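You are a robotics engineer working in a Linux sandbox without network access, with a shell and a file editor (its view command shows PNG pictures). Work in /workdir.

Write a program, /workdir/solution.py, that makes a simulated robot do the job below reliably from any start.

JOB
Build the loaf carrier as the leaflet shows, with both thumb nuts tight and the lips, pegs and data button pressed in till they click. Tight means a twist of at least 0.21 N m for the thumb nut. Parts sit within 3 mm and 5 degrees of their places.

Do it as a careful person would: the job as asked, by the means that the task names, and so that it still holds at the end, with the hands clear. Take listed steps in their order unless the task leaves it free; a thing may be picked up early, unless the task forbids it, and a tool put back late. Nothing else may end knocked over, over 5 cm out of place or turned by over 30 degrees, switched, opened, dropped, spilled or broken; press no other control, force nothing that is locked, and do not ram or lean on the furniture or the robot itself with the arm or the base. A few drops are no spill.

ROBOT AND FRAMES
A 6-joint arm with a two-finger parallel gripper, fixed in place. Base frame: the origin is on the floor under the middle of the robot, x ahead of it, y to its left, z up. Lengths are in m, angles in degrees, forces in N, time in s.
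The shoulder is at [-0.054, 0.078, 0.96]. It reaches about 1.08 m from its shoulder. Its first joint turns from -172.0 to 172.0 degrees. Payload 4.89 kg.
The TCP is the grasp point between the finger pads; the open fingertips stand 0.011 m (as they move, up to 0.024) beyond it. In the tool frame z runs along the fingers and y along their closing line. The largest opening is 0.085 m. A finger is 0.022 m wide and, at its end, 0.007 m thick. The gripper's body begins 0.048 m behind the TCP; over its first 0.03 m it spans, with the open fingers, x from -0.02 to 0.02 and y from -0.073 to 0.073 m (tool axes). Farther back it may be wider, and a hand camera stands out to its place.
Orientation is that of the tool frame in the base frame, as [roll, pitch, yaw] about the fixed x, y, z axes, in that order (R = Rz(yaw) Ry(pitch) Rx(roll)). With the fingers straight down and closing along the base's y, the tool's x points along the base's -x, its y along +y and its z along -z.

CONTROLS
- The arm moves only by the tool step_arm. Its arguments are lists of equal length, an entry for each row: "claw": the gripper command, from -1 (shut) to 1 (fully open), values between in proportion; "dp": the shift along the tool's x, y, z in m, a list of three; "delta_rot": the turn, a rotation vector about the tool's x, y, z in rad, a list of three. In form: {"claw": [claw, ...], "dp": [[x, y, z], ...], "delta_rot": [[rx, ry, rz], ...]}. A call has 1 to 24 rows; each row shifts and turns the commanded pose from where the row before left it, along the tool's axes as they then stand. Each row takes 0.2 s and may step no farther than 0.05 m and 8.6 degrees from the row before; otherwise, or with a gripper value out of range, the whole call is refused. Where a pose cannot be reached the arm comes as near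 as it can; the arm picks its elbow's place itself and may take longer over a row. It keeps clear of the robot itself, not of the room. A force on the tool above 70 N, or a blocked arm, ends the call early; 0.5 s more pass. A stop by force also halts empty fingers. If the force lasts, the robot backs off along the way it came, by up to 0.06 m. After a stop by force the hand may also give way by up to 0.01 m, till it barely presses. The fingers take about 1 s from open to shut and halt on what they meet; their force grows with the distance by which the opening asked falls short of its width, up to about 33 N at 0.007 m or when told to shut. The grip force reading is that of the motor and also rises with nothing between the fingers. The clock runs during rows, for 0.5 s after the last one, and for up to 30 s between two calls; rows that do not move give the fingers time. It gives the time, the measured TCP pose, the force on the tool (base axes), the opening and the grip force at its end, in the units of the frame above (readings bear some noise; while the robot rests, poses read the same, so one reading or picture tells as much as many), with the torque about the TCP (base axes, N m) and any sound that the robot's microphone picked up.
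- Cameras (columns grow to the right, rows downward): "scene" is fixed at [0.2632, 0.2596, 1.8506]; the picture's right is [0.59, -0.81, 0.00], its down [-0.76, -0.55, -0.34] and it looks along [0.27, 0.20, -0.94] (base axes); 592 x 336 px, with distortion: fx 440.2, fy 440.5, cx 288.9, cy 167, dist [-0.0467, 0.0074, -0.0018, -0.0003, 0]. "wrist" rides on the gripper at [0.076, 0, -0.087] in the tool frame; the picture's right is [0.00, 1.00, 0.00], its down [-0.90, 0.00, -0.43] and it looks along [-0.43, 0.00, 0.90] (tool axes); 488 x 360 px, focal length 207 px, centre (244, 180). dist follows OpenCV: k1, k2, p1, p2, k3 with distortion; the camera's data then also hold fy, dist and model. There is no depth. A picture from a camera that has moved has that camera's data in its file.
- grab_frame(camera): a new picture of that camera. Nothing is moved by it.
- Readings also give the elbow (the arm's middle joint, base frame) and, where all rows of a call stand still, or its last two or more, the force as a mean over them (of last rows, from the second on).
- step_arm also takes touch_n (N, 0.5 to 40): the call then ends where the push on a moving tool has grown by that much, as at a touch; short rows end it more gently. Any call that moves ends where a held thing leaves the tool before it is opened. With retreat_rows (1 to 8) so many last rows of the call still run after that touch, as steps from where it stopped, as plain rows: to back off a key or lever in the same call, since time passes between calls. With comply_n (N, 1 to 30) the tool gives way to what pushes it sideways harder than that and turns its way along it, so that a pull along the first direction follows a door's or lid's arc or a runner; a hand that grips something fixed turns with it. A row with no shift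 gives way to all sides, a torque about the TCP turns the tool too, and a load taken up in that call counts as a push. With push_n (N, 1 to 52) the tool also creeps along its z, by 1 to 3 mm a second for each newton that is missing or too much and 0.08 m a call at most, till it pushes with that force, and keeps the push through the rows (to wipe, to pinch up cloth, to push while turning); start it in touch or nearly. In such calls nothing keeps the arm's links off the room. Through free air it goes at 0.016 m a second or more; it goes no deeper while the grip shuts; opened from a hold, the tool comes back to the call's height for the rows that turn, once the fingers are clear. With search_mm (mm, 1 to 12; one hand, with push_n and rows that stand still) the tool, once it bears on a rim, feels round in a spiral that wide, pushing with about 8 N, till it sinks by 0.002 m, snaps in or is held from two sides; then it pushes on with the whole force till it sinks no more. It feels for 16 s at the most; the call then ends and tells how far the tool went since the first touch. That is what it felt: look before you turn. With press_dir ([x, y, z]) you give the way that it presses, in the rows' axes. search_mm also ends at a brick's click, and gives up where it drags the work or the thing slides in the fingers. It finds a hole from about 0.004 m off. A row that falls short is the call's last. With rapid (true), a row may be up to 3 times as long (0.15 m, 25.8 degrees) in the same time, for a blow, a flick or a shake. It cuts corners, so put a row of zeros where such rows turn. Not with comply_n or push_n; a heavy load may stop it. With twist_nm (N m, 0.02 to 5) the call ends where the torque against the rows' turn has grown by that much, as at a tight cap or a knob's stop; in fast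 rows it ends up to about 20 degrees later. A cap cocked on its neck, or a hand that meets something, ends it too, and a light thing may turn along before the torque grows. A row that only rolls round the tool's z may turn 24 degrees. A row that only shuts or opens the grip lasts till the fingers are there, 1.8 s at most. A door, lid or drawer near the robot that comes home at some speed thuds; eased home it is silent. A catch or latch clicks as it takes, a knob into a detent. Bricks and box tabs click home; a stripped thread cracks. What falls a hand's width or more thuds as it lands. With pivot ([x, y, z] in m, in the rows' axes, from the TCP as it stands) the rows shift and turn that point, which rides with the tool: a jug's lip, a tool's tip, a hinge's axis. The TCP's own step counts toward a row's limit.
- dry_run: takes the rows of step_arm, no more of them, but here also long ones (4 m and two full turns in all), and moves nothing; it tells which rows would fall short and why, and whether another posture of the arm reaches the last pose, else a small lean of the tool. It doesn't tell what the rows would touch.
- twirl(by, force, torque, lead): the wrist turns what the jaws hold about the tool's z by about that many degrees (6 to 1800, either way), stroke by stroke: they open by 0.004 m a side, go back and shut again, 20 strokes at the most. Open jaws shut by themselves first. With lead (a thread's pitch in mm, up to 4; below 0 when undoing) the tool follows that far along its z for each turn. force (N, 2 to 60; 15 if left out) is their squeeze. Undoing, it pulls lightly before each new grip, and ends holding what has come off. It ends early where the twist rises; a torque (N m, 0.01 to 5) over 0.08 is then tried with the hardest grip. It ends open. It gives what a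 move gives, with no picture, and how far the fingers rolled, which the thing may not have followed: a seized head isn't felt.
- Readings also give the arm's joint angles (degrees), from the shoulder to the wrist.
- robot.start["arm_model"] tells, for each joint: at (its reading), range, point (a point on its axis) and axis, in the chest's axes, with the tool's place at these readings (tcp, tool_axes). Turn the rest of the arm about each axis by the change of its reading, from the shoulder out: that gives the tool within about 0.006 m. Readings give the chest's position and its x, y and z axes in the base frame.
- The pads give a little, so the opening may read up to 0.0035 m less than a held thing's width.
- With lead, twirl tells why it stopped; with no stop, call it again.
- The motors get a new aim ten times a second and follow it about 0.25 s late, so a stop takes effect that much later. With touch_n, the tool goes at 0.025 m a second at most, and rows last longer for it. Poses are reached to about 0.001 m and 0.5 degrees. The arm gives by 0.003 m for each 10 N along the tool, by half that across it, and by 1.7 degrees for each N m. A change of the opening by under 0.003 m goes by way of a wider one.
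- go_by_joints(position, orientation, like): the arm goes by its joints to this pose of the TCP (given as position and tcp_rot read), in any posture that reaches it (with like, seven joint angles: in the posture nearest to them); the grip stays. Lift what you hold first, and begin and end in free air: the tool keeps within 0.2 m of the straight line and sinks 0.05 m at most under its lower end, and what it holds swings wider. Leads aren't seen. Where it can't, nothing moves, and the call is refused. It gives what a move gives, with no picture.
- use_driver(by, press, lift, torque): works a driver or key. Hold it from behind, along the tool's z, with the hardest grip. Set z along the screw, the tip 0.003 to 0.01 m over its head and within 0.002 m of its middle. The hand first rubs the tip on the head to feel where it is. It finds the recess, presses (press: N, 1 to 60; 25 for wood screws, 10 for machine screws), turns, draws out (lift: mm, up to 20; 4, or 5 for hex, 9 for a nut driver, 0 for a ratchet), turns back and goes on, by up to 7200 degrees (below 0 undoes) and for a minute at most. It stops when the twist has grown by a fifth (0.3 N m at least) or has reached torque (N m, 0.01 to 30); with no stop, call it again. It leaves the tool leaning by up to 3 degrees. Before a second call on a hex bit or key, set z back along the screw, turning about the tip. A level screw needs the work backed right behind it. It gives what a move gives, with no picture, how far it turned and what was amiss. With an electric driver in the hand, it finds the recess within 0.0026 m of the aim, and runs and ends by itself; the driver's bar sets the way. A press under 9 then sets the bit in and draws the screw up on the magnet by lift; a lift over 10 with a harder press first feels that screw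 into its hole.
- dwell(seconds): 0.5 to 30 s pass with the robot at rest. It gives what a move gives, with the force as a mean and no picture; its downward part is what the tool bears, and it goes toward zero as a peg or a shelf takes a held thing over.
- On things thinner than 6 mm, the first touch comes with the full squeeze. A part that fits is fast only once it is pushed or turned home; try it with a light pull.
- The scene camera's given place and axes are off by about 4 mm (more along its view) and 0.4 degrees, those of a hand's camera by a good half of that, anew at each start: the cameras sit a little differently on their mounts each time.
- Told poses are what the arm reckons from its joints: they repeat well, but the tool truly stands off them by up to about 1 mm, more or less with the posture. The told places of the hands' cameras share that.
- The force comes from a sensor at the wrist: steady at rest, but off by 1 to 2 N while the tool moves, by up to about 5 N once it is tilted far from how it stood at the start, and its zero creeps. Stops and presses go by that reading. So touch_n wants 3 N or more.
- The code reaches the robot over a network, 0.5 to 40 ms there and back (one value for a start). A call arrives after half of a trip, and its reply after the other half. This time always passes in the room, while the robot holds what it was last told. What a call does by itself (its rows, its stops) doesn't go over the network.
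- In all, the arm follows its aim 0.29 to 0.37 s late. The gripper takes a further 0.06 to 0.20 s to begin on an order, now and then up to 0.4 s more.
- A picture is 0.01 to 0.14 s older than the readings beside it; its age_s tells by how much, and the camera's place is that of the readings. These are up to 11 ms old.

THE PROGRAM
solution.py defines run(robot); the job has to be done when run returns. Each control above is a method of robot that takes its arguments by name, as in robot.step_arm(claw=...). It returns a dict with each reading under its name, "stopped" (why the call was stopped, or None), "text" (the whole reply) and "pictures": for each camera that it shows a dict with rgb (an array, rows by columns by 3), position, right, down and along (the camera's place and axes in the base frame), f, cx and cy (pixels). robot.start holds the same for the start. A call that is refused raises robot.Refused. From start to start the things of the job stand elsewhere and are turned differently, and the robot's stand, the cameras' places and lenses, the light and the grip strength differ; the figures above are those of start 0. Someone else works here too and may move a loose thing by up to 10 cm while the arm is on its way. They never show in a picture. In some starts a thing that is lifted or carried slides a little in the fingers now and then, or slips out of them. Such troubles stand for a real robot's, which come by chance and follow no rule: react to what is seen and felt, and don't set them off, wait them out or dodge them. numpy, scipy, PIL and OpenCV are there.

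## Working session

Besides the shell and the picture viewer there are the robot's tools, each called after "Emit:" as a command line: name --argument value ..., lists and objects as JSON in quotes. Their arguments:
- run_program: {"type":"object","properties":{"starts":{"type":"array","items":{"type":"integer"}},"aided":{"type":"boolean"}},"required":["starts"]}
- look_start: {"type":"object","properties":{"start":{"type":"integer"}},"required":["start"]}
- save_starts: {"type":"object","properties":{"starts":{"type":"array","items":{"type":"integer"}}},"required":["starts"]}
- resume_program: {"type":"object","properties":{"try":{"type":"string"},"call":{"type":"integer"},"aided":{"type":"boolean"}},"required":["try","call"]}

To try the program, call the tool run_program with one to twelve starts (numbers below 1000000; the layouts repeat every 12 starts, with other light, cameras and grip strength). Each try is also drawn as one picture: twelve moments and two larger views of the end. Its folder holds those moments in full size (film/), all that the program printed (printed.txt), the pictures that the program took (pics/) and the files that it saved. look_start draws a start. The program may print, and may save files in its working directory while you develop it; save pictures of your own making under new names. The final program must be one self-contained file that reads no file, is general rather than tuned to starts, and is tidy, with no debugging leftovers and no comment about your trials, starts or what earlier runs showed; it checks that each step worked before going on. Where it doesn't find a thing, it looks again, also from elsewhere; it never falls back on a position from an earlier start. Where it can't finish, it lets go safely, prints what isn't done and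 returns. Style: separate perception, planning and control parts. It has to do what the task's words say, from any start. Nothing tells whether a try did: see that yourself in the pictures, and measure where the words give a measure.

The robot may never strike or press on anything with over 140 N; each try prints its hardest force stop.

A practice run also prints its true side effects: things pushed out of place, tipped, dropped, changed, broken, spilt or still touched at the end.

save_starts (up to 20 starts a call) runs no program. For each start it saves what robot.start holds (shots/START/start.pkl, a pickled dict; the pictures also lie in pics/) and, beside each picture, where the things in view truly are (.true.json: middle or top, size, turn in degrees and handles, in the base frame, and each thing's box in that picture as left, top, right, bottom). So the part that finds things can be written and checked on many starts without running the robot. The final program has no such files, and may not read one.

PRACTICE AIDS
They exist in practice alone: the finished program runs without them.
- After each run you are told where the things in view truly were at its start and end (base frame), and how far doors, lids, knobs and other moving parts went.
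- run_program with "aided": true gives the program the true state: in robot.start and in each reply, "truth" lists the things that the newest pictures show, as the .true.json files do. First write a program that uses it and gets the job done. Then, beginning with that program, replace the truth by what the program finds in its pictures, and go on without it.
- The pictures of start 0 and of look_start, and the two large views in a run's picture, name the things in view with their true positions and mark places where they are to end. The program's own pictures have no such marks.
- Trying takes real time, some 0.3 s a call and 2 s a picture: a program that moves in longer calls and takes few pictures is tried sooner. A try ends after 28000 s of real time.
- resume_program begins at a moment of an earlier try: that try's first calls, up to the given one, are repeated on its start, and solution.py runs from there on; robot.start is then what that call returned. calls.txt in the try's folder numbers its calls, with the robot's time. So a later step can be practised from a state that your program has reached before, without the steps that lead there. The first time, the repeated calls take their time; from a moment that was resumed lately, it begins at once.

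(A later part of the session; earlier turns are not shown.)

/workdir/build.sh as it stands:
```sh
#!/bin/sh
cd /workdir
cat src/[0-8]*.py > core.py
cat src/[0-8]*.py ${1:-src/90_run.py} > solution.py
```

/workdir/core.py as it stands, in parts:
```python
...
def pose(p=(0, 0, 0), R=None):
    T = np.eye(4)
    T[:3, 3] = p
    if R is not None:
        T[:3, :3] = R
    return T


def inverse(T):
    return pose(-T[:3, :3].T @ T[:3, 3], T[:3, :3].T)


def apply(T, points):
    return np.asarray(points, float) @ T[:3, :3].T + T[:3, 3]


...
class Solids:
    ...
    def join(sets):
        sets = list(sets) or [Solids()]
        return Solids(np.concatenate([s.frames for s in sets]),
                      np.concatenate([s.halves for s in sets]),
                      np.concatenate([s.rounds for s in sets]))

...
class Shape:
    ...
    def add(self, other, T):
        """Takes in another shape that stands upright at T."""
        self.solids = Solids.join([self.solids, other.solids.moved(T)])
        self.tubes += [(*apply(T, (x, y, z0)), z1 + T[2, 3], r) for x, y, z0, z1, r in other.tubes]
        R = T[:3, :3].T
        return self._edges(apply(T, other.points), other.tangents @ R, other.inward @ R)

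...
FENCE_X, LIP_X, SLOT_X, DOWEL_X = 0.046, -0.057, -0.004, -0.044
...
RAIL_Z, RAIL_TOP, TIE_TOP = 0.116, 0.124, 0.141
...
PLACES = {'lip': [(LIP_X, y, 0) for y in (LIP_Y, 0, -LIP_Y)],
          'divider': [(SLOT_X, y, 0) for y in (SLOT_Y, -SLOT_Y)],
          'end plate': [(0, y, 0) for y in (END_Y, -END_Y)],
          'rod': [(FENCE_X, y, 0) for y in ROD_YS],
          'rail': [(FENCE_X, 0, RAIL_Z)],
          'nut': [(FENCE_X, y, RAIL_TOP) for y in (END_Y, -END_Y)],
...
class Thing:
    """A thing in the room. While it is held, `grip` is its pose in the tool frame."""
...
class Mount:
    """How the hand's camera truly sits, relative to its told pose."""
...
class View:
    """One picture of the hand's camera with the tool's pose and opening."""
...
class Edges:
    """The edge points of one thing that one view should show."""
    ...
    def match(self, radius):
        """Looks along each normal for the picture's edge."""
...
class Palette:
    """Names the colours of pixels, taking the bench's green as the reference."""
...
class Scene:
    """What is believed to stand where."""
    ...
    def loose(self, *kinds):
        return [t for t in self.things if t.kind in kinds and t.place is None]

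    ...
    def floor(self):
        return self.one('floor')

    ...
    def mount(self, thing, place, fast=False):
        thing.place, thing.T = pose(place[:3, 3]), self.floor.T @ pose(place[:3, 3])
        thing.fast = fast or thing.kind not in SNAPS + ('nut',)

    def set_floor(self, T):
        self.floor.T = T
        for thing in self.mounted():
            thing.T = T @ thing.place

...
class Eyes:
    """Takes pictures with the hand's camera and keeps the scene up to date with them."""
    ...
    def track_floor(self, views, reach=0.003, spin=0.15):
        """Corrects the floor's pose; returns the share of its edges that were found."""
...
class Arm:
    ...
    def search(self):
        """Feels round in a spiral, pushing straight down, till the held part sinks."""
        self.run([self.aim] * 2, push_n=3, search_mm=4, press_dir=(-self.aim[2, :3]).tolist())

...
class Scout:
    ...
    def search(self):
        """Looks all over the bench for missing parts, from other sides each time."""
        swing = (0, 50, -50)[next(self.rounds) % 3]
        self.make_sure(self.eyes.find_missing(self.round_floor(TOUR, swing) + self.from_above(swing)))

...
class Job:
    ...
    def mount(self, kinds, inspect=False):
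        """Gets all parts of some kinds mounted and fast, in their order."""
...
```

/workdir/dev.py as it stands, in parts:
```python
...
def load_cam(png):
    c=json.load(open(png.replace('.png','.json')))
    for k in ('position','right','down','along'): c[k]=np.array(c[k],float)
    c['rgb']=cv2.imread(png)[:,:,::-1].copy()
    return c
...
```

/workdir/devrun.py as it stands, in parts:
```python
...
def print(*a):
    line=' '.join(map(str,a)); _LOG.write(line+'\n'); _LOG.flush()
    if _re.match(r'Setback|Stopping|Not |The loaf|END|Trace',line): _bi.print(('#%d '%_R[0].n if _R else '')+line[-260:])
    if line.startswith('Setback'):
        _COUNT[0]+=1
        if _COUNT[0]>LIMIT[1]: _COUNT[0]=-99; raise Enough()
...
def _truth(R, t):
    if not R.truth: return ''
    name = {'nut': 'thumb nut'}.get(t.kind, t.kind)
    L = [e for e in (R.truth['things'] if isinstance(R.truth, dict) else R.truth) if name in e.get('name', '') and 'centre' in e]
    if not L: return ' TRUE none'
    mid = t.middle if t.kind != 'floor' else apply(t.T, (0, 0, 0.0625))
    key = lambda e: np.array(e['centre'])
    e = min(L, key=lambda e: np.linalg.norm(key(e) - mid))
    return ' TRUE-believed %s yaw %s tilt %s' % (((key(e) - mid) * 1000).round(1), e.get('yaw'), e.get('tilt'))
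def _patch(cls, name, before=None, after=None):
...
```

```bash
cd /workdir && for s in 13 22; do echo "--- $s"; n=$(grep -n "SEARCH-MM" runs/020_start$s/log.txt | head -1 | cut -d: -f1); sed -n "$((n-14)),\$p" runs/020_start$s/log.txt | grep -v -e " pic$" -e "^ was " -e "^  File" -e "^    " | sed -E 's/stopped in row //; s/TRUE-believed/TB/; s/touch_n/tn/; s/step_/s/; s/, / /g; s/  +/ /g' | cut -c1-150 | head -48; done
```

```text
--- 13
 floor 0.84 floor [710.2 388.9 756.4] [ 0. -0. 12.4] m0.00 TB [1.8 1.1 0.1] yaw -77.0 tilt 0
 #231 t426 s4 tn=7 [617.7 569.5 963.4] [179.8 54.8 -167.7] F[-4.4 -0.3 -3.0] T[-0.07 -0.32 -0.03] w16.0 
 #232 t426 s2 [617.9 569.4 963.5] [179.7 54.8 -167.8] F[-3.8 -0.1 -3.2] T[-0.06 -0.29 -0.03] w16.0 
 lined [ 0.1 -0.2 -0.1] 0.11
 #233 t429 s20 tn=7 [617.7 569.7 956. ] [179.5 55.3 -168.1] F[-3.7 -0.4 -1.7] T[-0.05 -0.5 -0.05] w16.0 8: touch 
 left 138.6
 #234 t433 s17 tn=12 [618.2 569.6 926.8] [179.8 55.7 -168.0] F[0.0 0.1 5.0] T[0.03 -0.72 0.02] w16.0 
 left 109.4
 #235 t434 s17 tn=7 [618.4 569.5 927. ] [179.5 55.5 -168.1] F[-1.4 -0.4 0.4] T[-0.02 -0.44 -0.08] w16.0 3: touch 
 left 109.6
 #236 t435 s19 tn=12 [618.4 569.5 926.6] [179.1 55.7 -168.4] F[-1.0 0.2 0.0] T[0.01 -0.5 0.0] w16.0 4: touch 
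 left 109.2
 #237 t436 s19 tn=17 [618.1 569.6 926.3] [179.1 55.8 -168.7] F[-0.4 0.9 1.9] T[-0.03 -0.45 -0.09] w16.0 4: touch 
 left 108.9
 SEARCH-MM
Traceback (most recent call last):
TypeError: type list doesn't define __round__ method

 #239 t451 s3 [620.9 572.2 876.3] [-178.7 51.6 -167.4] F[-3.2 0.1 -3.9] T[-0.09 -0.32 -0.09] w16.0 
 #240 t456 s24 [ 817.5 -127.3 939.4] [-178.4 51.8 170.8] F[-3.0 0.0 -4.3] T[-0.09 -0.38 0.09] w16.0 
 #241 t458 s5 [ 818.2 -127.4 868.6] [-178.4 51.7 170.8] F[-3.2 0.3 -3.9] T[-0.1 -0.34 0.08] w16.0 
 #242 t462 s24 tn=4 [ 817.2 -126.2 807.3] [-178.3 52.1 170.8] F[-2.7 0.2 -4.2] T[-0.1 -0.33 0.07] w16.0 18: touch 
 #243 t464 s1 [ 817.2 -126.2 807.3] [-178.8 51.7 170.5] F[-3.2 0.0 -1.8] T[-0.1 -0.58 0.12] w24.3 
 #244 t466 s6 [ 782.6 -119.8 835.4] [-178.8 51.7 170.5] F[-2.7 -0.3 -1.7] T[-0.07 -0.53 0.12] w24.3 
Setback: the end plate has been put down unsteadily.
== t466 #244 REVIEW [ 867. -136. 802.]
 #245 t468 s6 [ 782.7 -119.4 885.2] [-178.8 51.7 170.5] F[-2.9 0.0 -1.9] T[-0.1 -0.56 0.09] w24.3 
 #246 t472 s17 [ 879. -200.5 981.3] [179.9 -6.0 100.5] F[0.3 0.8 0.2] T[-0.1 0.03 0.04] w85.1 
 #248 t475 s14 [ 896.2 -140.4 888.5] [-179.8 13.8 170.5] F[-0.7 0.1 -0.2] T[-0.02 -0.16 0.05] w85.1 
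 #250 t479 s16 [887.1 -77.5 874.8] [-179.8 -3.1 -109.6] F[0.3 0.6 -0.1] T[-0.07 0.04 0.0] w85.1 
 track end plate [ 865.1 -137.6 744. ] [ -1.1 2.7 -11.1] m0.65 TB [ 2. 1.1 -3.9] yaw -101.0 tilt 0
 reconsidered True end plate [ 865.1 -137.6 744. ] [ -1.1 2.7 -11.1] m0.65 TB [ 2. 1.1 -3.9] yaw -101.0 tilt 0
 found 
 #252 t485 s24 [ 837.9 -72.7 1149.4] [-179.8 -3.1 -109.6] F[0.2 0.7 -0.4] T[-0.1 0.03 0.01] w85.1 
 #253 t486 s1 [ 837.9 -72.7 1149.3] [-179.8 -3.1 -109.6] F[0.2 0.2 -0.1] T[-0.03 0.03 0.01] w85.1 
Not mounted and fast: 1 x end plate 6 x rod 1 x rail 2 x nut 1 x button 2 x peg.
END t486 calls 253
--- 22
 hand slid=False end plate(hand) [74.4 0.1 69. ] [-180. -44.8 -179.9] m0.65 TB [ 1.1 -0.3 -0.4] yaw -86.0 tilt 0
 floor 0.83 floor [627.8 431.3 756.5] [ 0. -0. 4.2] m0.00 TB [ 0.2 -0.3 0. ] yaw -86.0 tilt 0
 #152 t281 s4 tn=7 [ 619. 627.3 1003.4] [-180.0 44.8 -175.6] F[-2.5 -1.6 -3.4] T[0.14 -0.31 0.13] w16.1 
 #153 t282 s2 [ 618.9 627.3 1003.7] [180.0 44.8 -175.7] F[-2.2 -1.5 -3.5] T[0.12 -0.28 0.13] w16.1 
 #154 t284 s2 [ 617.3 627.1 1003.4] [180.0 44.8 -175.7] F[-2.6 -1.6 -3.9] T[0.14 -0.36 0.12] w16.1 
 lined [ 0.1 -0. 0.5] 0.09
 #155 t287 s20 tn=7 [616.8 626.9 982.7] [179.8 45.3 -175.8] F[-3.5 -1.6 -1.6] T[0.14 -0.4 0.11] w16.1 14: touch 
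 left 124.8
 #156 t289 s10 tn=12 [616.4 627.2 982.6] [180.0 45.5 -175.7] F[-3.7 -1.5 0.4] T[0.12 -0.38 0.1] w16.1 6: touch 
 left 124.7
 #157 t291 s11 tn=17 [616.2 626.9 982.5] [179.8 45.7 -176.0] F[-3.8 -1.7 0.0] T[0.1 -0.42 0.1] w16.1 7: touch 
 left 124.6
 SEARCH-MM
Traceback (most recent call last):
TypeError: type list doesn't define __round__ method

 #159 t301 s3 [617.4 627.1 938.2] [179.5 43.5 -176.0] F[-2.3 -0.8 -3.7] T[0.05 -0.33 0.04] w16.1 
 #160 t308 s16 [461.7 770.1 971. ] [179.8 44.8 -179.6] F[-2.3 -1.4 -2.2] T[0.11 -0.42 0.15] w0.0 12: the held thing left the tool; the commanded pose 
Setback: a part has slipped in the fingers.
 #161 t309 s3 [461.8 769.5 971.7] [179.7 44.9 -179.7] F[-2.3 -1.4 -1.4] T[0.1 -0.38 0.11] w0.0 
== t309 #161 REVIEW [462. 770. 971.]
 #162 t312 s9 [484. 766.7 991.7] [179.9 6.0 172.2] F[-0.5 0.4 0.0] T[-0.06 -0.07 -0.03] w85.1 
 #164 t315 s14 [475.7 796. 889.4] [-179.8 14.1 -117.8] F[-0.1 -0.3 0.4] T[0.02 0.0 0.03] w85.1 
 #166 t318 s12 [430.3 793.8 886. ] [-179.8 9.0 -37.8] F[0.6 -0.4 0.3] T[0.07 0.11 0.02] w85.1 
 height None end plate [611.3 730.6 744. ] [ 0. -0. 0.1] m0.00 TB [-66.3 -29.6 12. ] yaw -90.0 tilt 0
 height None end plate [611.1 810.6 744. ] [ 0. -0. 0.1] m0.00 TB [ -66.1 -109.6 12. ] yaw -90.0 tilt 0
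 height None end plate [459.2 770.3 756. ] [ 0. -0. 0.1] m0.00 TB [ 85.8 -69.3 0. ] yaw -90.0 tilt 0
 found end plate [544.7 701.3 755.3] [ 0. -0. -0.] m0.86 (2.0s)
 #168 t326 s24 [ 395.3 719.7 1150.5] [-179.8 9.0 -37.8] F[0.4 0.6 -0.3] T[-0.09 0.07 0.03] w85.1 
 #169 t327 s1 [ 395.3 719.7 1150.4] [-179.8 9.0 -37.8] F[0.6 0.7 -0.1] T[-0.1 0.09 0.02] w85.1 
Not mounted and fast: 1 x end plate 6 x rod 1 x rail 2 x nut 1 x button 2 x peg.
END t327 calls 169
```

```bash
cd /workdir && ls runs | sed -E 's/_start.*//' | sort | uniq -c | tr '\n' ' '; echo; cat t23.py t24.py; ls /tmp/*.pkl | head -50 | tr '\n' ' '
```

```text
      1 002       1 003       1 004      12 005       1 006       1 007       1 008       1 009       1 010       1 011       1 012       1 013      12 014      12 016       4 017       1 018       1 019      12 020 
from t20 import *
ims=[]
for spec in sys.argv[1:]:
    run,calls=spec.split(':'); calls=list(map(int,calls.split(','))); last=0
    for r in all_records([run]):
        if not r['carry']<=max(calls) or not any(0<=c-r['call']<200 for c in calls): continue
        v=view_of(r)
        if r['n']==0: t=held(r,r['first']); g=Grip(t)
        elif 't' not in globals(): continue
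        else: g.touched=r['call']-last>8
        last=r['call']; g.update(v)
        if r['call'] in calls:
            box=(174,0,314,330)
            ims+=[overlay(v,[held(r,r['first'])],box=box,scale=2),overlay(v,[t],box=box,scale=2)]
pack(ims,W=1720)
from dv import *
a=cv2.imread('runs/017_start7/film/10_1024s.png'); b=cv2.imread('runs/017_start7/film/09_800s.png')
pack([cv2.resize(a[100:220,270:420],None,fx=6,fy=6,interpolation=cv2.INTER_CUBIC),cv2.resize(b[160:280,340:490],None,fx=6,fy=6,interpolation=cv2.INTER_CUBIC)])
F=pose((0.6488,0.375,0.756))
W=[Thing('floor',F)]+[Thing(k,F@pose(p)) for k in ('lip','divider','end plate','rod','rail') for p in PLACES[k]]
P=np.vstack([apply(t.T,t.shape.solids.skin(0.002)) for t in W])
for p,r,ok in [((656.5,134.8,789.1),(-180,0.4,-90),0),((656.8,132.1,783),(-179.9,7.5,-89.7),0),((655.2,129.8,768.9),(179.8,14.9,-90),1),((768.4,342.1,797),(-180,0.2,-14.5),0),((771.5,340.3,772.9),(179.8,7,-45),1)]:
    T=pose(np.array(p)/1000,Rotation.from_euler('xyz',r,True).as_matrix()); q=apply(inverse(T),P)*1000
    print('ok' if ok else 'HIT')
    for z in range(-40,-130,-10):
        s=q[(q[:,2]<z+1)&(q[:,2]>z-1)]
        if len(s): i=np.hypot(s[:,0],s[:,1]).argmin(); print('   ',z,s[i].round(),np.hypot(*s[i,:2]).round())
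/tmp/all12.pkl /tmp/all13.pkl /tmp/all14.pkl /tmp/all15.pkl /tmp/all16.pkl /tmp/all17.pkl /tmp/all18.pkl /tmp/all19.pkl /tmp/all20.pkl /tmp/all21.pkl /tmp/all22.pkl /tmp/all23.pkl /tmp/cal_016_start12.pkl /tmp/cal_016_start13.pkl /tmp/cal_016_start14.pkl /tmp/cal_016_start15.pkl /tmp/cal_016_start16.pkl /tmp/cal_016_start17.pkl /tmp/cal_016_start18.pkl /tmp/cal_016_start19.pkl /tmp/cal_016_start20.pkl /tmp/cal_016_start21.pkl /tmp/cal_016_start22.pkl /tmp/cal_016_start23.pkl /tmp/cal_017_start0.pkl /tmp/cal_017_start6.pkl /tmp/cal_017_start7.pkl /tmp/cal_017_start9.pkl /tmp/fix12.pkl /tmp/fix13.pkl /tmp/fix14.pkl /tmp/fix15.pkl /tmp/fix16.pkl /tmp/fix17.pkl /tmp/fix18.pkl /tmp/fix19.pkl /tmp/fix20.pkl /tmp/fix21.pkl /tmp/fix22.pkl /tmp/fix23.pkl /tmp/mount_016_start12.pkl /tmp/mount_016_start13.pkl /tmp/mount_016_start14.pkl /tmp/mount_016_start15.pkl /tmp/mount_016_start16.pkl /tmp/mount_016_start17.pkl /tmp/mount_016_start18.pkl /tmp/mount_016_start19.pkl /tmp/mount_016_start20.pkl /tmp/mount_016_start21.pkl 
```

```bash
cd /workdir && cat x2.py; cat fake.py | head -80
```

```text
def run(robot):
    job=Job(robot); job.scout.survey(); arm,hand,floor=job.arm,job.hand,job.scene.floor
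    tip=apply(floor.T,(FENCE_X,END_Y,TIE_TOP))
    sp=job.planner.space(0.085,without=[floor])
    def tool_for(x,y,depth,yaw):
        R=facing(yaw); return pose(tip-R@np.array((x,y,-depth)),R)
    pts=[(r*np.cos(np.radians(a)),r*np.sin(np.radians(a))) for a in (180,160,135,-160,-135) for r in (0.03,0.038,0.046,0.054,0.062,0.07)]
    pts+=[(r*np.cos(np.radians(a)),r*np.sin(np.radians(a))) for a in (110,-110,70,45) for r in (0.07,0.082,0.095)]
    pts+=[(x,y) for y in (0,0.025,0.04,-0.04,0.055) for x in (0.034,0.05,0.07,0.09,0.108)]
    first=True
    for x,y in pts:
        ok=[]
        for yaw in range(0,360,15):
            T=tool_for(x,y,0.11,yaw)
            if abs(np.degrees(job.planner.chain.joints(T)[0][0,5]))<160 and sp.clearance(T,0.03)>0.018: ok.append(yaw)
        if not ok: print('none',x,y); continue
        now=heading(-arm.aim[:3,0]); yaw=min(ok,key=lambda a:abs(wrap(a-now)))
        try:
            if first or abs(wrap(yaw-now))>5: hand.go(tool_for(x,y,-0.03,yaw),0.085); first=False
            else: arm.straight(arm.level_with(tip[2]+0.03),0.03); arm.straight(tool_for(x,y,-0.03,yaw),0.02)
        except Trouble as t: print(t); continue
        arm.straight(tool_for(x,y,0.03,yaw),0.015)
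        s=arm.straight(tool_for(x,y,0.11,yaw),0.005,touch_n=4)
        print('%4.0f %4.0f'%(x*1e3,y*1e3),'HIT' if s else '-  ',(apply(inverse(arm.tool),tip)*1e3).round().tolist())
        arm.straight(arm.level_with(tip[2]+0.03),0.03)
    hand.rise(0.1)
# kinematic stand-in for the robot, to catch plain coding errors
import sys,pickle,glob,numpy as np
import solution as S
from solution import *
s=int(sys.argv[1]); start=pickle.load(open('shots/%d/start.pkl'%(s%12),'rb'))
err,W,bench=pickle.load(open(f'/tmp/all{s}.pkl','rb'))
class Fake:
    class Refused(Exception): pass
    def __init__(f):
        f.start=start; f.T=pose(start['position'],Rotation.from_euler('xyz',start['tcp_rot'],degrees=True).as_matrix()); f.t=0; f.w=0.085; f.pic=start['pictures']['wrist']
        p=f.pic; f.seat=inverse(f.T)@pose(p['position'],Rotation.from_matrix(np.stack([p[k] for k in ('right','down','along')],1)).as_matrix()); f.width=0; f.heard=''
    def reply(f,stop=None):
        return dict(t=f.t,position=f.T[:3,3].tolist(),tcp_rot=Rotation.from_matrix(f.T[:3,:3]).as_euler('xyz',True).round(2).tolist(),force=[0,0,0],torque=[0,0,0],width=f.w,stopped=stop,text='',heard='snap')
    def step_arm(f,claw,dp,delta_rot,**k):
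        assert 1<=len(dp)<=24
        for d,r in zip(dp,delta_rot):
            assert np.linalg.norm(d)<=0.05 and np.degrees(np.linalg.norm(r))<=8.6,(d,r)
            f.T=nudged(f.T,np.r_[d,r]); f.t+=0.2
            if job.planner.chain.spare(f.T)[0]<0: print('UNREACHABLE',job.planner.chain.joints(f.T))
        f.t+=0.5; f.w=f.width if claw[-1]==-1 else (claw[-1]+1)/2*0.085
        if job.hand.load and 'touch_n' in k and f.T[2,3]<f.floor: f.T[2,3]=f.floor; return f.reply("touch on the row's line")
        return f.reply()
    def twirl(f,**k): f.t+=60; f.w=0.047; return f.reply('rose to the torque')
    def grab_frame(f,camera):
        C=f.T@f.seat; return {'pictures':{'wrist':dict(f.pic,position=C[:3,3],right=C[:3,0],down=C[:3,1],along=C[:3,2])}}
F=Fake()
def frozen(name,ret):
    real=getattr(Eyes,name)
    def g(e,*a):
        things=list(e.scene.things); st=[(t.T,t.grip,t.fast) for t in things]
        if REAL: real(e,*a)
        e.scene.things[:]=things
        for t,(T,gr,fa) in zip(things,st): t.T,t.grip,t.fast,t.match=T,gr,fa,0.8
        return ret
    setattr(Eyes,name,g)
REAL=len(sys.argv)>2
for n,r in dict(track=0.8,track_floor=0.8,height=0.0,reconsider=None,calibrate=None).items(): frozen(n,r)
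_up=Grip.update
def up(g,v):
    G=g.thing.grip
    if REAL: _up(g,v)
    g.thing.grip=g.start=G; return False
Grip.update=up
def ff(e,views): e.palette=Palette(views); e.scene.bench=bench; e.scene.things+=[Thing(k,T) for k,T in W]; return []
Eyes.find_fixtures=ff
co=Hand.close_on
def close_on(h,tool,width,*a): F.width=width; return co(h,tool,width,*a)
Hand.close_on=close_on
fi=Fitter.__init__
def init(f,arm,thing,seat,entry): F.floor=seat[2,3]; fi(f,arm,thing,seat,entry)
Fitter.__init__=init
R=Logged(F); S._R.append(R); instrument(R); job=Job(R); job.build(); job.scout.review(np.array((0.6,0.3,0.8))); job.scout.search(); job.hand.press(job.scene.mounted('peg')[0]); job.hand.fasten(job.scene.mounted('nut')[0]); job.finish()
```

```bash
cd /workdir && cat > t26.py <<'E'
import re,glob,numpy as np
np.set_printoptions(suppress=True,precision=2,linewidth=200)
rows=[]
for f in sorted(glob.glob('runs/02*_start*/log.txt')):
    L=open(f).read().split('\n')
    def P(l):
        m=re.search(r'\[([^\]]*)\] \[([^\]]*)\] F',l); return np.array(m.group(1).split(),float),np.array(m.group(2).split(','),float)
    for i,l in enumerate(L):
        if l.startswith(' lined'):
            e=np.array(re.search(r'\[([^\]]*)\]',l).group(1).split(),float)
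            try:
                a=P(L[i-1])[0]; goal=a+e; corrected='step_2 ' in L[i-2]
                b=P(L[i-2])[0] if corrected else a
                first=P(L[i-3] if corrected else L[i-2])[0]
                c=P(L[i+1])[0]
            except Exception as x: continue
            u=goal[:2]-(60,0); u/=np.linalg.norm(u); v=np.array([-u[1],u[0]])
            rt=lambda d: (d[:2]@u,d[:2]@v)
            rows.append((corrected,*rt(b-goal),*rt(a-goal),*rt(c-goal)))
R=np.array(rows)
for c in (0,1):
    Q=R[R[:,0]==c,1:]; print(c,len(Q),'rms before(r,t) after(r,t) touch(r,t)',np.sqrt((Q**2).mean(0)),'mean',Q.mean(0))
Q=R[R[:,0]==1,1:]; print(Q[:25]); print(np.corrcoef(Q.T))
E
python t26.py
```

```text
0 6 rms before(r,t) after(r,t) touch(r,t) [0.28 0.12 0.28 0.12 0.45 0.48] mean [-0.02  0.05 -0.02  0.05  0.23  0.34]
1 68 rms before(r,t) after(r,t) touch(r,t) [0.63 0.62 0.43 0.32 0.44 0.44] mean [ 0.02 -0.06  0.06 -0.01  0.08  0.13]
[[-0.31 -0.98  0.85 -0.02 -0.14  0.15]
 [-0.82  0.41  0.32  0.39  0.2   0.09]
 [-0.65 -0.31 -0.6  -0.22 -0.22  0.02]
 [-0.79  0.34 -0.89  0.34 -0.3   0.11]
 [ 0.07 -1.22  0.72  0.02  0.25 -0.16]
 [ 0.63  0.91 -0.36  0.04  0.23 -0.19]
 [ 1.22 -1.01  0.48  0.67  0.8   0.12]
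 [-0.53  0.73 -0.45 -0.4  -0.36 -0.05]
 [ 0.04  1.14  0.27  0.17 -0.17 -0.51]
 [ 0.66  0.29 -0.2   0.25 -0.05 -0.08]
 [ 0.5  -0.4  -0.24  0.15 -0.26  0.25]
 [ 0.34  0.29  0.34  0.29 -0.17 -0.14]
 [ 0.23 -0.89 -0.09  0.04 -0.22 -0.22]
 [ 0.25 -1.03 -0.16  0.12  0.11 -0.2 ]
 [ 0.55 -0.26  0.52  0.37  1.13  0.3 ]
 [ 0.07 -0.21  0.07 -0.21  0.15  0.42]
 [ 0.36 -0.52  0.36 -0.52 -0.36  0.52]
 [ 0.42  0.04  0.61  0.28  0.08  0.58]
 [ 0.09 -0.63  0.75 -0.1  -0.16  0.33]
 [-0.32  0.55  0.54  0.01 -0.21  0.29]
 [-0.03 -0.31  0.01 -0.22  0.11 -0.49]
 [-0.87  0.69 -0.08  0.05 -0.11 -0.17]
 [-0.3   1.31 -0.32  0.39  0.99  0.27]
 [ 1.01 -1.42 -0.28 -0.02 -0.06 -0.22]
 [-0.14  0.33  0.45 -0.41  0.47 -0.19]]
[[ 1.   -0.32  0.29  0.35  0.11 -0.04]
 [-0.32  1.   -0.05  0.06  0.04  0.01]
 [ 0.29 -0.05  1.    0.09  0.3  -0.18]
 [ 0.35  0.06  0.09  1.    0.12  0.26]
 [ 0.11  0.04  0.3   0.12  1.   -0.19]
 [-0.04  0.01 -0.18  0.26 -0.19  1.  ]]
```

```bash
cd /workdir && cat > rp.py <<'E'
# replay helpers for logged runs
from dv import *
import pickle,re,os,sys
def nums(s): return np.array(re.findall(r'-?\d+\.?\d*',s),float)
def mk(p,e): return pose(p/1000,Rotation.from_euler('xyz',e,True).as_matrix())
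class Run:
    def __init__(s,name):
        s.name=name; s.L=open(f'runs/{name}/log.txt').read().split('\n'); s.st=pickle.load(open(f'runs/{name}/states.pkl','rb'))
        files=sorted(glob.glob(f'runs/{name}/pics/*_wrist.png'),key=lambda f:int(os.path.basename(f).split('_')[0]))[1:]
        s.pics={}; w=85.3; k=0
        for i,l in enumerate(s.L):
            m=re.search(r' w(\d+\.\d)',l)
            if m and l.startswith('  #'): w=float(m.group(1))
            if l.endswith(' pic') and k<len(files): s.pics[int(l.split()[0][1:])]=(i,files[k],w/1000); k+=1
        s.first=s.st[min(s.st)]; s.mount=Mount(); s.mount.error=s.first['mount']
    def view(s,n):
        i,f,w=s.pics[n]; v=View(load_cam(f),None,w,s.mount); v.tool=v.told@inverse(s.first['seat']); return v
    def eyes(s,n):
        st=s.st[max(k for k in s.st if k<=n)]; sc=Scene(bench=st['bench'])
        for k,T,pl,fa in st['things']:
            t=Thing(k,T); t.place,t.fast=pl,fa; sc.things.append(t)
        e=Eyes.__new__(Eyes); e.scene=sc; e.mount=s.mount; e.palette=Palette.__new__(Palette); e.palette.bench=st['palette']; return e
    def hovers(s):
        for n,(i,f,w) in s.pics.items():
            if i+3<len(s.L) and s.L[i+2].startswith(' hand ') and s.L[i+3].startswith(' floor'):
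                m=re.match(r' hand slid=\w+ (.*)\(hand\) \[(.*?)\] \[(.*?)\]',s.L[i+2]); kind=m.group(1); G=mk(nums(m.group(2)),nums(m.group(3)))
                m=re.match(r' floor \S+ floor \[(.*?)\] \[(.*?)\]',s.L[i+3]); F=mk(nums(m.group(1)),nums(m.group(2)))
                lefts=[]
                for l in s.L[i+4:i+40]:
                    if l.startswith(' left'): lefts.append(float(l.split()[1]))
                    if 'SEARCH' in l: lefts.append('S')
                    if l.endswith('pic'): break
                yield n,kind,G,F,lefts
E
cat > t27.py <<'E'
from rp import *
init=Edges.__init__; FOC=[None]
def ini(e,t,v,o):
    init(e,t,v,o)
    if FOC[0] is not None and len(e): e.weight=e.weight*3/(1+(np.linalg.norm(apply(t.T,e.local)-FOC[0],axis=1)/0.05)**2)
Edges.__init__=ini
for s in sys.argv[1:]:
    R=Run(s)
    for n,kind,G,F,lefts in R.hovers():
        v=R.view(n); out=[]
        here=apply(inverse(F),(v.tool@G)[:3,3]); goal=min(PLACES[kind],key=lambda p:np.linalg.norm((p-here)[:2]))
        if kind=='end plate': goal=np.add(goal,(FENCE_X,0,TIE_TOP))
        for foc in (0,1):
            e=R.eyes(n); sc=e.scene; sc.set_floor(F)
            t=min(sc.loose(kind),key=lambda t:0); h=Thing(kind,v.tool@G); h.grip=G; sc.things.append(h)
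            FOC[0]=apply(F,goal) if foc else None
            e.track_floor([v]); e.track_floor([v]); out.append(((apply(sc.floor.T,goal)-apply(F,goal))[:2]*1000).round(1))
        print(s,n,kind,goal,*out,lefts)
E
./build.sh devrun.py; python t27.py 020_start{12,13,15,16,17,18,19,20,21,22,23} | cut -c5-130
```

```text
start12 45 lip (-0.057, 0.128, 0) [0. 0.] [-0.2  0.1] [0.8]
start12 61 lip (-0.057, 0, 0) [ 0.  -0.1] [-0.2 -0. ] [0.9]
start12 77 lip (-0.057, -0.128, 0) [-0. -0.] [-0.4  0. ] [0.7]
start12 125 divider (-0.004, -0.064, 0) [ 0. -0.] [-0.  -0.1] [0.1]
start12 143 divider (-0.004, 0.064, 0) [ 0.  -0.1] [ 0.1 -0.1] [-0.1]
start12 159 end plate [ 0.046 -0.196  0.141] [ 0.1 -0. ] [0.1 0. ] [106.6, 21.5, 8.2, 0.3]
start12 187 end plate [0.046 0.196 0.141] [-0.1  0. ] [-0.1  0. ] [140.0, 139.5, 136.2, 'S']
start13 45 lip (-0.057, 0.128, 0) [-0.1  0. ] [-0.2  0.1] [0.2]
start13 75 lip (-0.057, 0, 0) [ 0.  -0.1] [-0.1 -0. ] [0.1]
start13 108 lip (-0.057, -0.128, 0) [ 0.1 -0. ] [-0.1  0. ] [0.5]
start13 152 divider (-0.004, -0.064, 0) [0. 0.] [ 0. -0.] [0.4]
start13 170 divider (-0.004, 0.064, 0) [ 0. -0.] [-0. -0.] [-0.3]
start13 186 end plate [ 0.046 -0.196  0.141] [0.4 0.1] [ 0.2 -0.1] [106.6, 20.7, 0.2]
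start13 230 end plate [0.046 0.196 0.141] [0.5 0.1] [0.3 0. ] [138.6, 109.4, 109.6, 109.2, 108.9, 'S']
start15 47 lip (-0.057, 0.128, 0) [-0.1 -0. ] [-0.3 -0. ] [0.6]
start15 63 lip (-0.057, 0, 0) [-0. -0.] [-0.3  0. ] [0.8]
start15 79 lip (-0.057, -0.128, 0) [-0.1  0. ] [-0.4  0. ] [0.3]
start15 109 divider (-0.004, -0.064, 0) [ 0. -0.] [ 0.  -0.1] [0.3]
start15 127 divider (-0.004, 0.064, 0) [-0. -0.] [-0.1 -0. ] []
start15 129 divider (-0.004, 0.064, 0) [0.1 0. ] [ 0. -0.] [-0.4]
start15 145 end plate [ 0.046 -0.196  0.141] [ 0.1 -0. ] [ 0.1 -0.1] [106.6, 21.0, 0.1]
start15 163 end plate [0.046 0.196 0.141] [0.2 0. ] [0.1 0.2] [106.5, 20.0, 0.4]
start15 181 rod (0.046, 0.096, 0) [0.1 0. ] [0.2 0. ] [0.7]
start15 197 rod (0.046, 0.032, 0) [-0.   0.1] [ 0.2 -0.1] [2.3]
start15 213 rod (0.046, -0.032, 0) [0.  0.1] [ 0.2 -0.1] [0.5]
start15 229 rod (0.046, -0.096, 0) [-0.1 -0. ] [-0.1 -0. ] [0.8]
start15 246 rod (0.046, 0.16, 0) [-0.1  0.1] [ 0.1 -0. ] [0.7]
start15 262 rod (0.046, -0.16, 0) [0. 0.] [0.2 0.1] []
start15 264 rod (0.046, -0.16, 0) [-0.2 -0.1] [-0.2 -0.1] [12.3, 12.3, 'S']
start16 45 lip (-0.057, 0.128, 0) [ 0.1 -0.1] [-0.1 -0. ] [0.4]
start16 61 lip (-0.057, 0, 0) [-0.  -0.1] [-0.1 -0.1] [0.5]
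start16 77 lip (-0.057, -0.128, 0) [-0.   0.1] [-0.2  0.1] [8.2, -0.1]
start16 122 divider (-0.004, -0.064, 0) [-0.   0.1] [0.  0.1] [-0.2]
start16 140 divider (-0.004, 0.064, 0) [0. 0.] [0. 0.] [-0.2]
start16 156 end plate [ 0.046 -0.196  0.141] [ 0.2 -0. ] [ 0.1 -0.1] [140.2, 139.8, 139.7, 'S']
start17 45 lip (-0.057, 0.128, 0) [0.1 0.1] [0.  0.1] [0.4]
start17 61 lip (-0.057, 0, 0) [-0.  0.] [-0.  0.] [0.4]
start17 79 lip (-0.057, -0.128, 0) [0.1 0. ] [0. 0.] [0.9]
start17 109 divider (-0.004, -0.064, 0) [-0.  -0.1] [-0.1  0. ] [-0.2]
start17 127 divider (-0.004, 0.064, 0) [-0.   0.1] [0.  0.1] [-0.3]
start17 143 end plate [ 0.046 -0.196  0.141] [-0. -0.] [-0. -0.] [124.2, 124.1, 123.7, 'S']
start18 52 lip (-0.057, 0.128, 0) [0.1 0.1] [-0.2  0.1] [0.5]
start18 87 lip (-0.057, 0, 0) [0.  0.1] [-0.2  0.1] [0.1]
start18 103 lip (-0.057, -0.128, 0) [-0.1  0.1] [-0.2  0.2] [10.1, 9.5, 'S']
start19 45 lip (-0.057, 0.128, 0) [-0.  0.] [-0.2  0.1] [0.9]
start19 61 lip (-0.057, 0, 0) [ 0. -0.] [-0.1  0.1] [0.7]
start19 77 lip (-0.057, -0.128, 0) [ 0.1 -0.1] [-0.1 -0.1] [0.4]
start19 111 divider (-0.004, -0.064, 0) [-0.  0.] [-0.1  0. ] []
start19 113 divider (-0.004, -0.064, 0) [-0.   0.1] [-0.1  0.1] [0.5]
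start19 129 divider (-0.004, 0.064, 0) [ 0.  -0.1] [-0.   0.3] [0.6]
start19 149 end plate [ 0.046 -0.196  0.141] [-0.2 -0. ] [-0.1  0.1] [124.1, 124.0, 123.9, 'S']
start20 45 lip (-0.057, 0.128, 0) [ 0.  -0.1] [-0.1 -0. ] [10.4, 10.4, 'S']
start21 55 lip (-0.057, 0.128, 0) [-0.   0.1] [-0.2  0.1] [9.0, 0.8]
start21 73 lip (-0.057, -0.128, 0) [-0.   0.1] [-0.1  0.1] [10.6, 10.6, 'S']
start22 51 lip (-0.057, 0.128, 0) [-0.  -0.1] [-0.4  0.1] [1.1]
start22 67 lip (-0.057, 0, 0) [0.1 0.1] [-0.1  0. ] [0.8]
start22 83 lip (-0.057, -0.128, 0) [-0.1  0.1] [-0.6  0.1] [0.9]
start22 99 divider (-0.004, -0.064, 0) [-0. -0.] [0. 0.] [0.8]
start22 117 divider (-0.004, 0.064, 0) [-0.  0.] [-0.  0.] [-0.6]
start22 132 end plate [ 0.046 -0.196  0.141] [-0.1 -0.1] [-0.1 -0.1] [124.8, 104.7, 20.2, 0.7]
start22 151 end plate [0.046 0.196 0.141] [0.3 0. ] [0.2 0.2] [124.8, 124.7, 124.6, 'S']
start23 51 lip (-0.057, 0.128, 0) [-0.   0.1] [-0.6  0.2] [8.4, 1.0]
start23 68 lip (-0.057, 0, 0) [0. 0.] [-0.1  0. ] [0.9]
start23 118 lip (-0.057, -0.128, 0) [0.  0.1] [-0.2  0.6] [10.6, 10.6, 'S']
```

```bash
cd /workdir && cat > t28.py <<'E'
import re,glob,numpy as np
np.set_printoptions(suppress=True,precision=2,linewidth=200)
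rows=[];fin={}
def P(l):
    m=re.search(r'\[([^\]]*)\] \[([^\]]*)\] F',l); return np.array(m.group(1).split(),float),np.array(m.group(2).split(','),float)
for f in sorted(glob.glob('runs/02*_start*/log.txt')):
    L=open(f).read().split('\n')
    for i,l in enumerate(L):
        if 'CARRY' in l: kind=l.split('CARRY ')[1].split(' [')[0]
        if 'touch_n=8' in l and L[i-2].startswith(' track'):
            (a,ea),(b,eb)=P(L[i-1]),P(l)
            if abs(ea[1])<1.5 and abs(abs(ea[0])-180)<1.5:
                u=a[:2]-(60,0); u/=np.linalg.norm(u); v=np.array([-u[1],u[0]]); d=b-a; rows.append((d[:2]@u,d[:2]@v))
        if l.startswith(' lined'):
            e=np.array(re.search(r'\[([^\]]*)\]',l).group(1).split(),float); goal=P(L[i-1])[0]+e
            j=i+1
            while j<len(L) and ('touch_n' in L[j] or L[j].startswith(' left') or (L[j].startswith('  #') and 'touch_n' in ' '.join(L[j:j+3]))): j+=1
            if L[j-1].startswith(' left') and float(L[j-1].split()[1])<2.5:
                p,ee=P(L[j-2]); fin.setdefault(kind,[]).append((*(p-goal)[:2],np.sign(ee[2])))
R=np.array(rows); print(len(R),R.mean(0),R.std(0))
for k,v in fin.items(): v=np.array(v); print(k,len(v),v.mean(0),v.std(0))
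v=np.array(fin['lip'])
for s in (-1,1): print(s,(v[:,2]==s).sum(),v[v[:,2]==s].mean(0),v[v[:,2]==s].std(0))
E
python t28.py
```

```text
48 [ 0.02 -0.  ] [0.37 0.27]
lip 33 [-0.33  0.3  -0.88] [0.36 0.42 0.48]
peg 1 [-0.3  0.1  1. ] [0. 0. 0.]
divider 14 [ 0.18 -0.01 -0.86] [0.17 0.27 0.52]
end plate 7 [ 0.47  0.06 -0.71] [0.71 0.32 0.7 ]
rod 6 [ 0.38 -0.07 -0.67] [0.26 0.12 0.75]
nut 2 [0.2  0.05 1.  ] [0.2  0.15 0.  ]
-1 31 [-0.37  0.3  -1.  ] [0.33 0.41 0.  ]
1 2 [0.3  0.25 1.  ] [0.3  0.45 0.  ]
```

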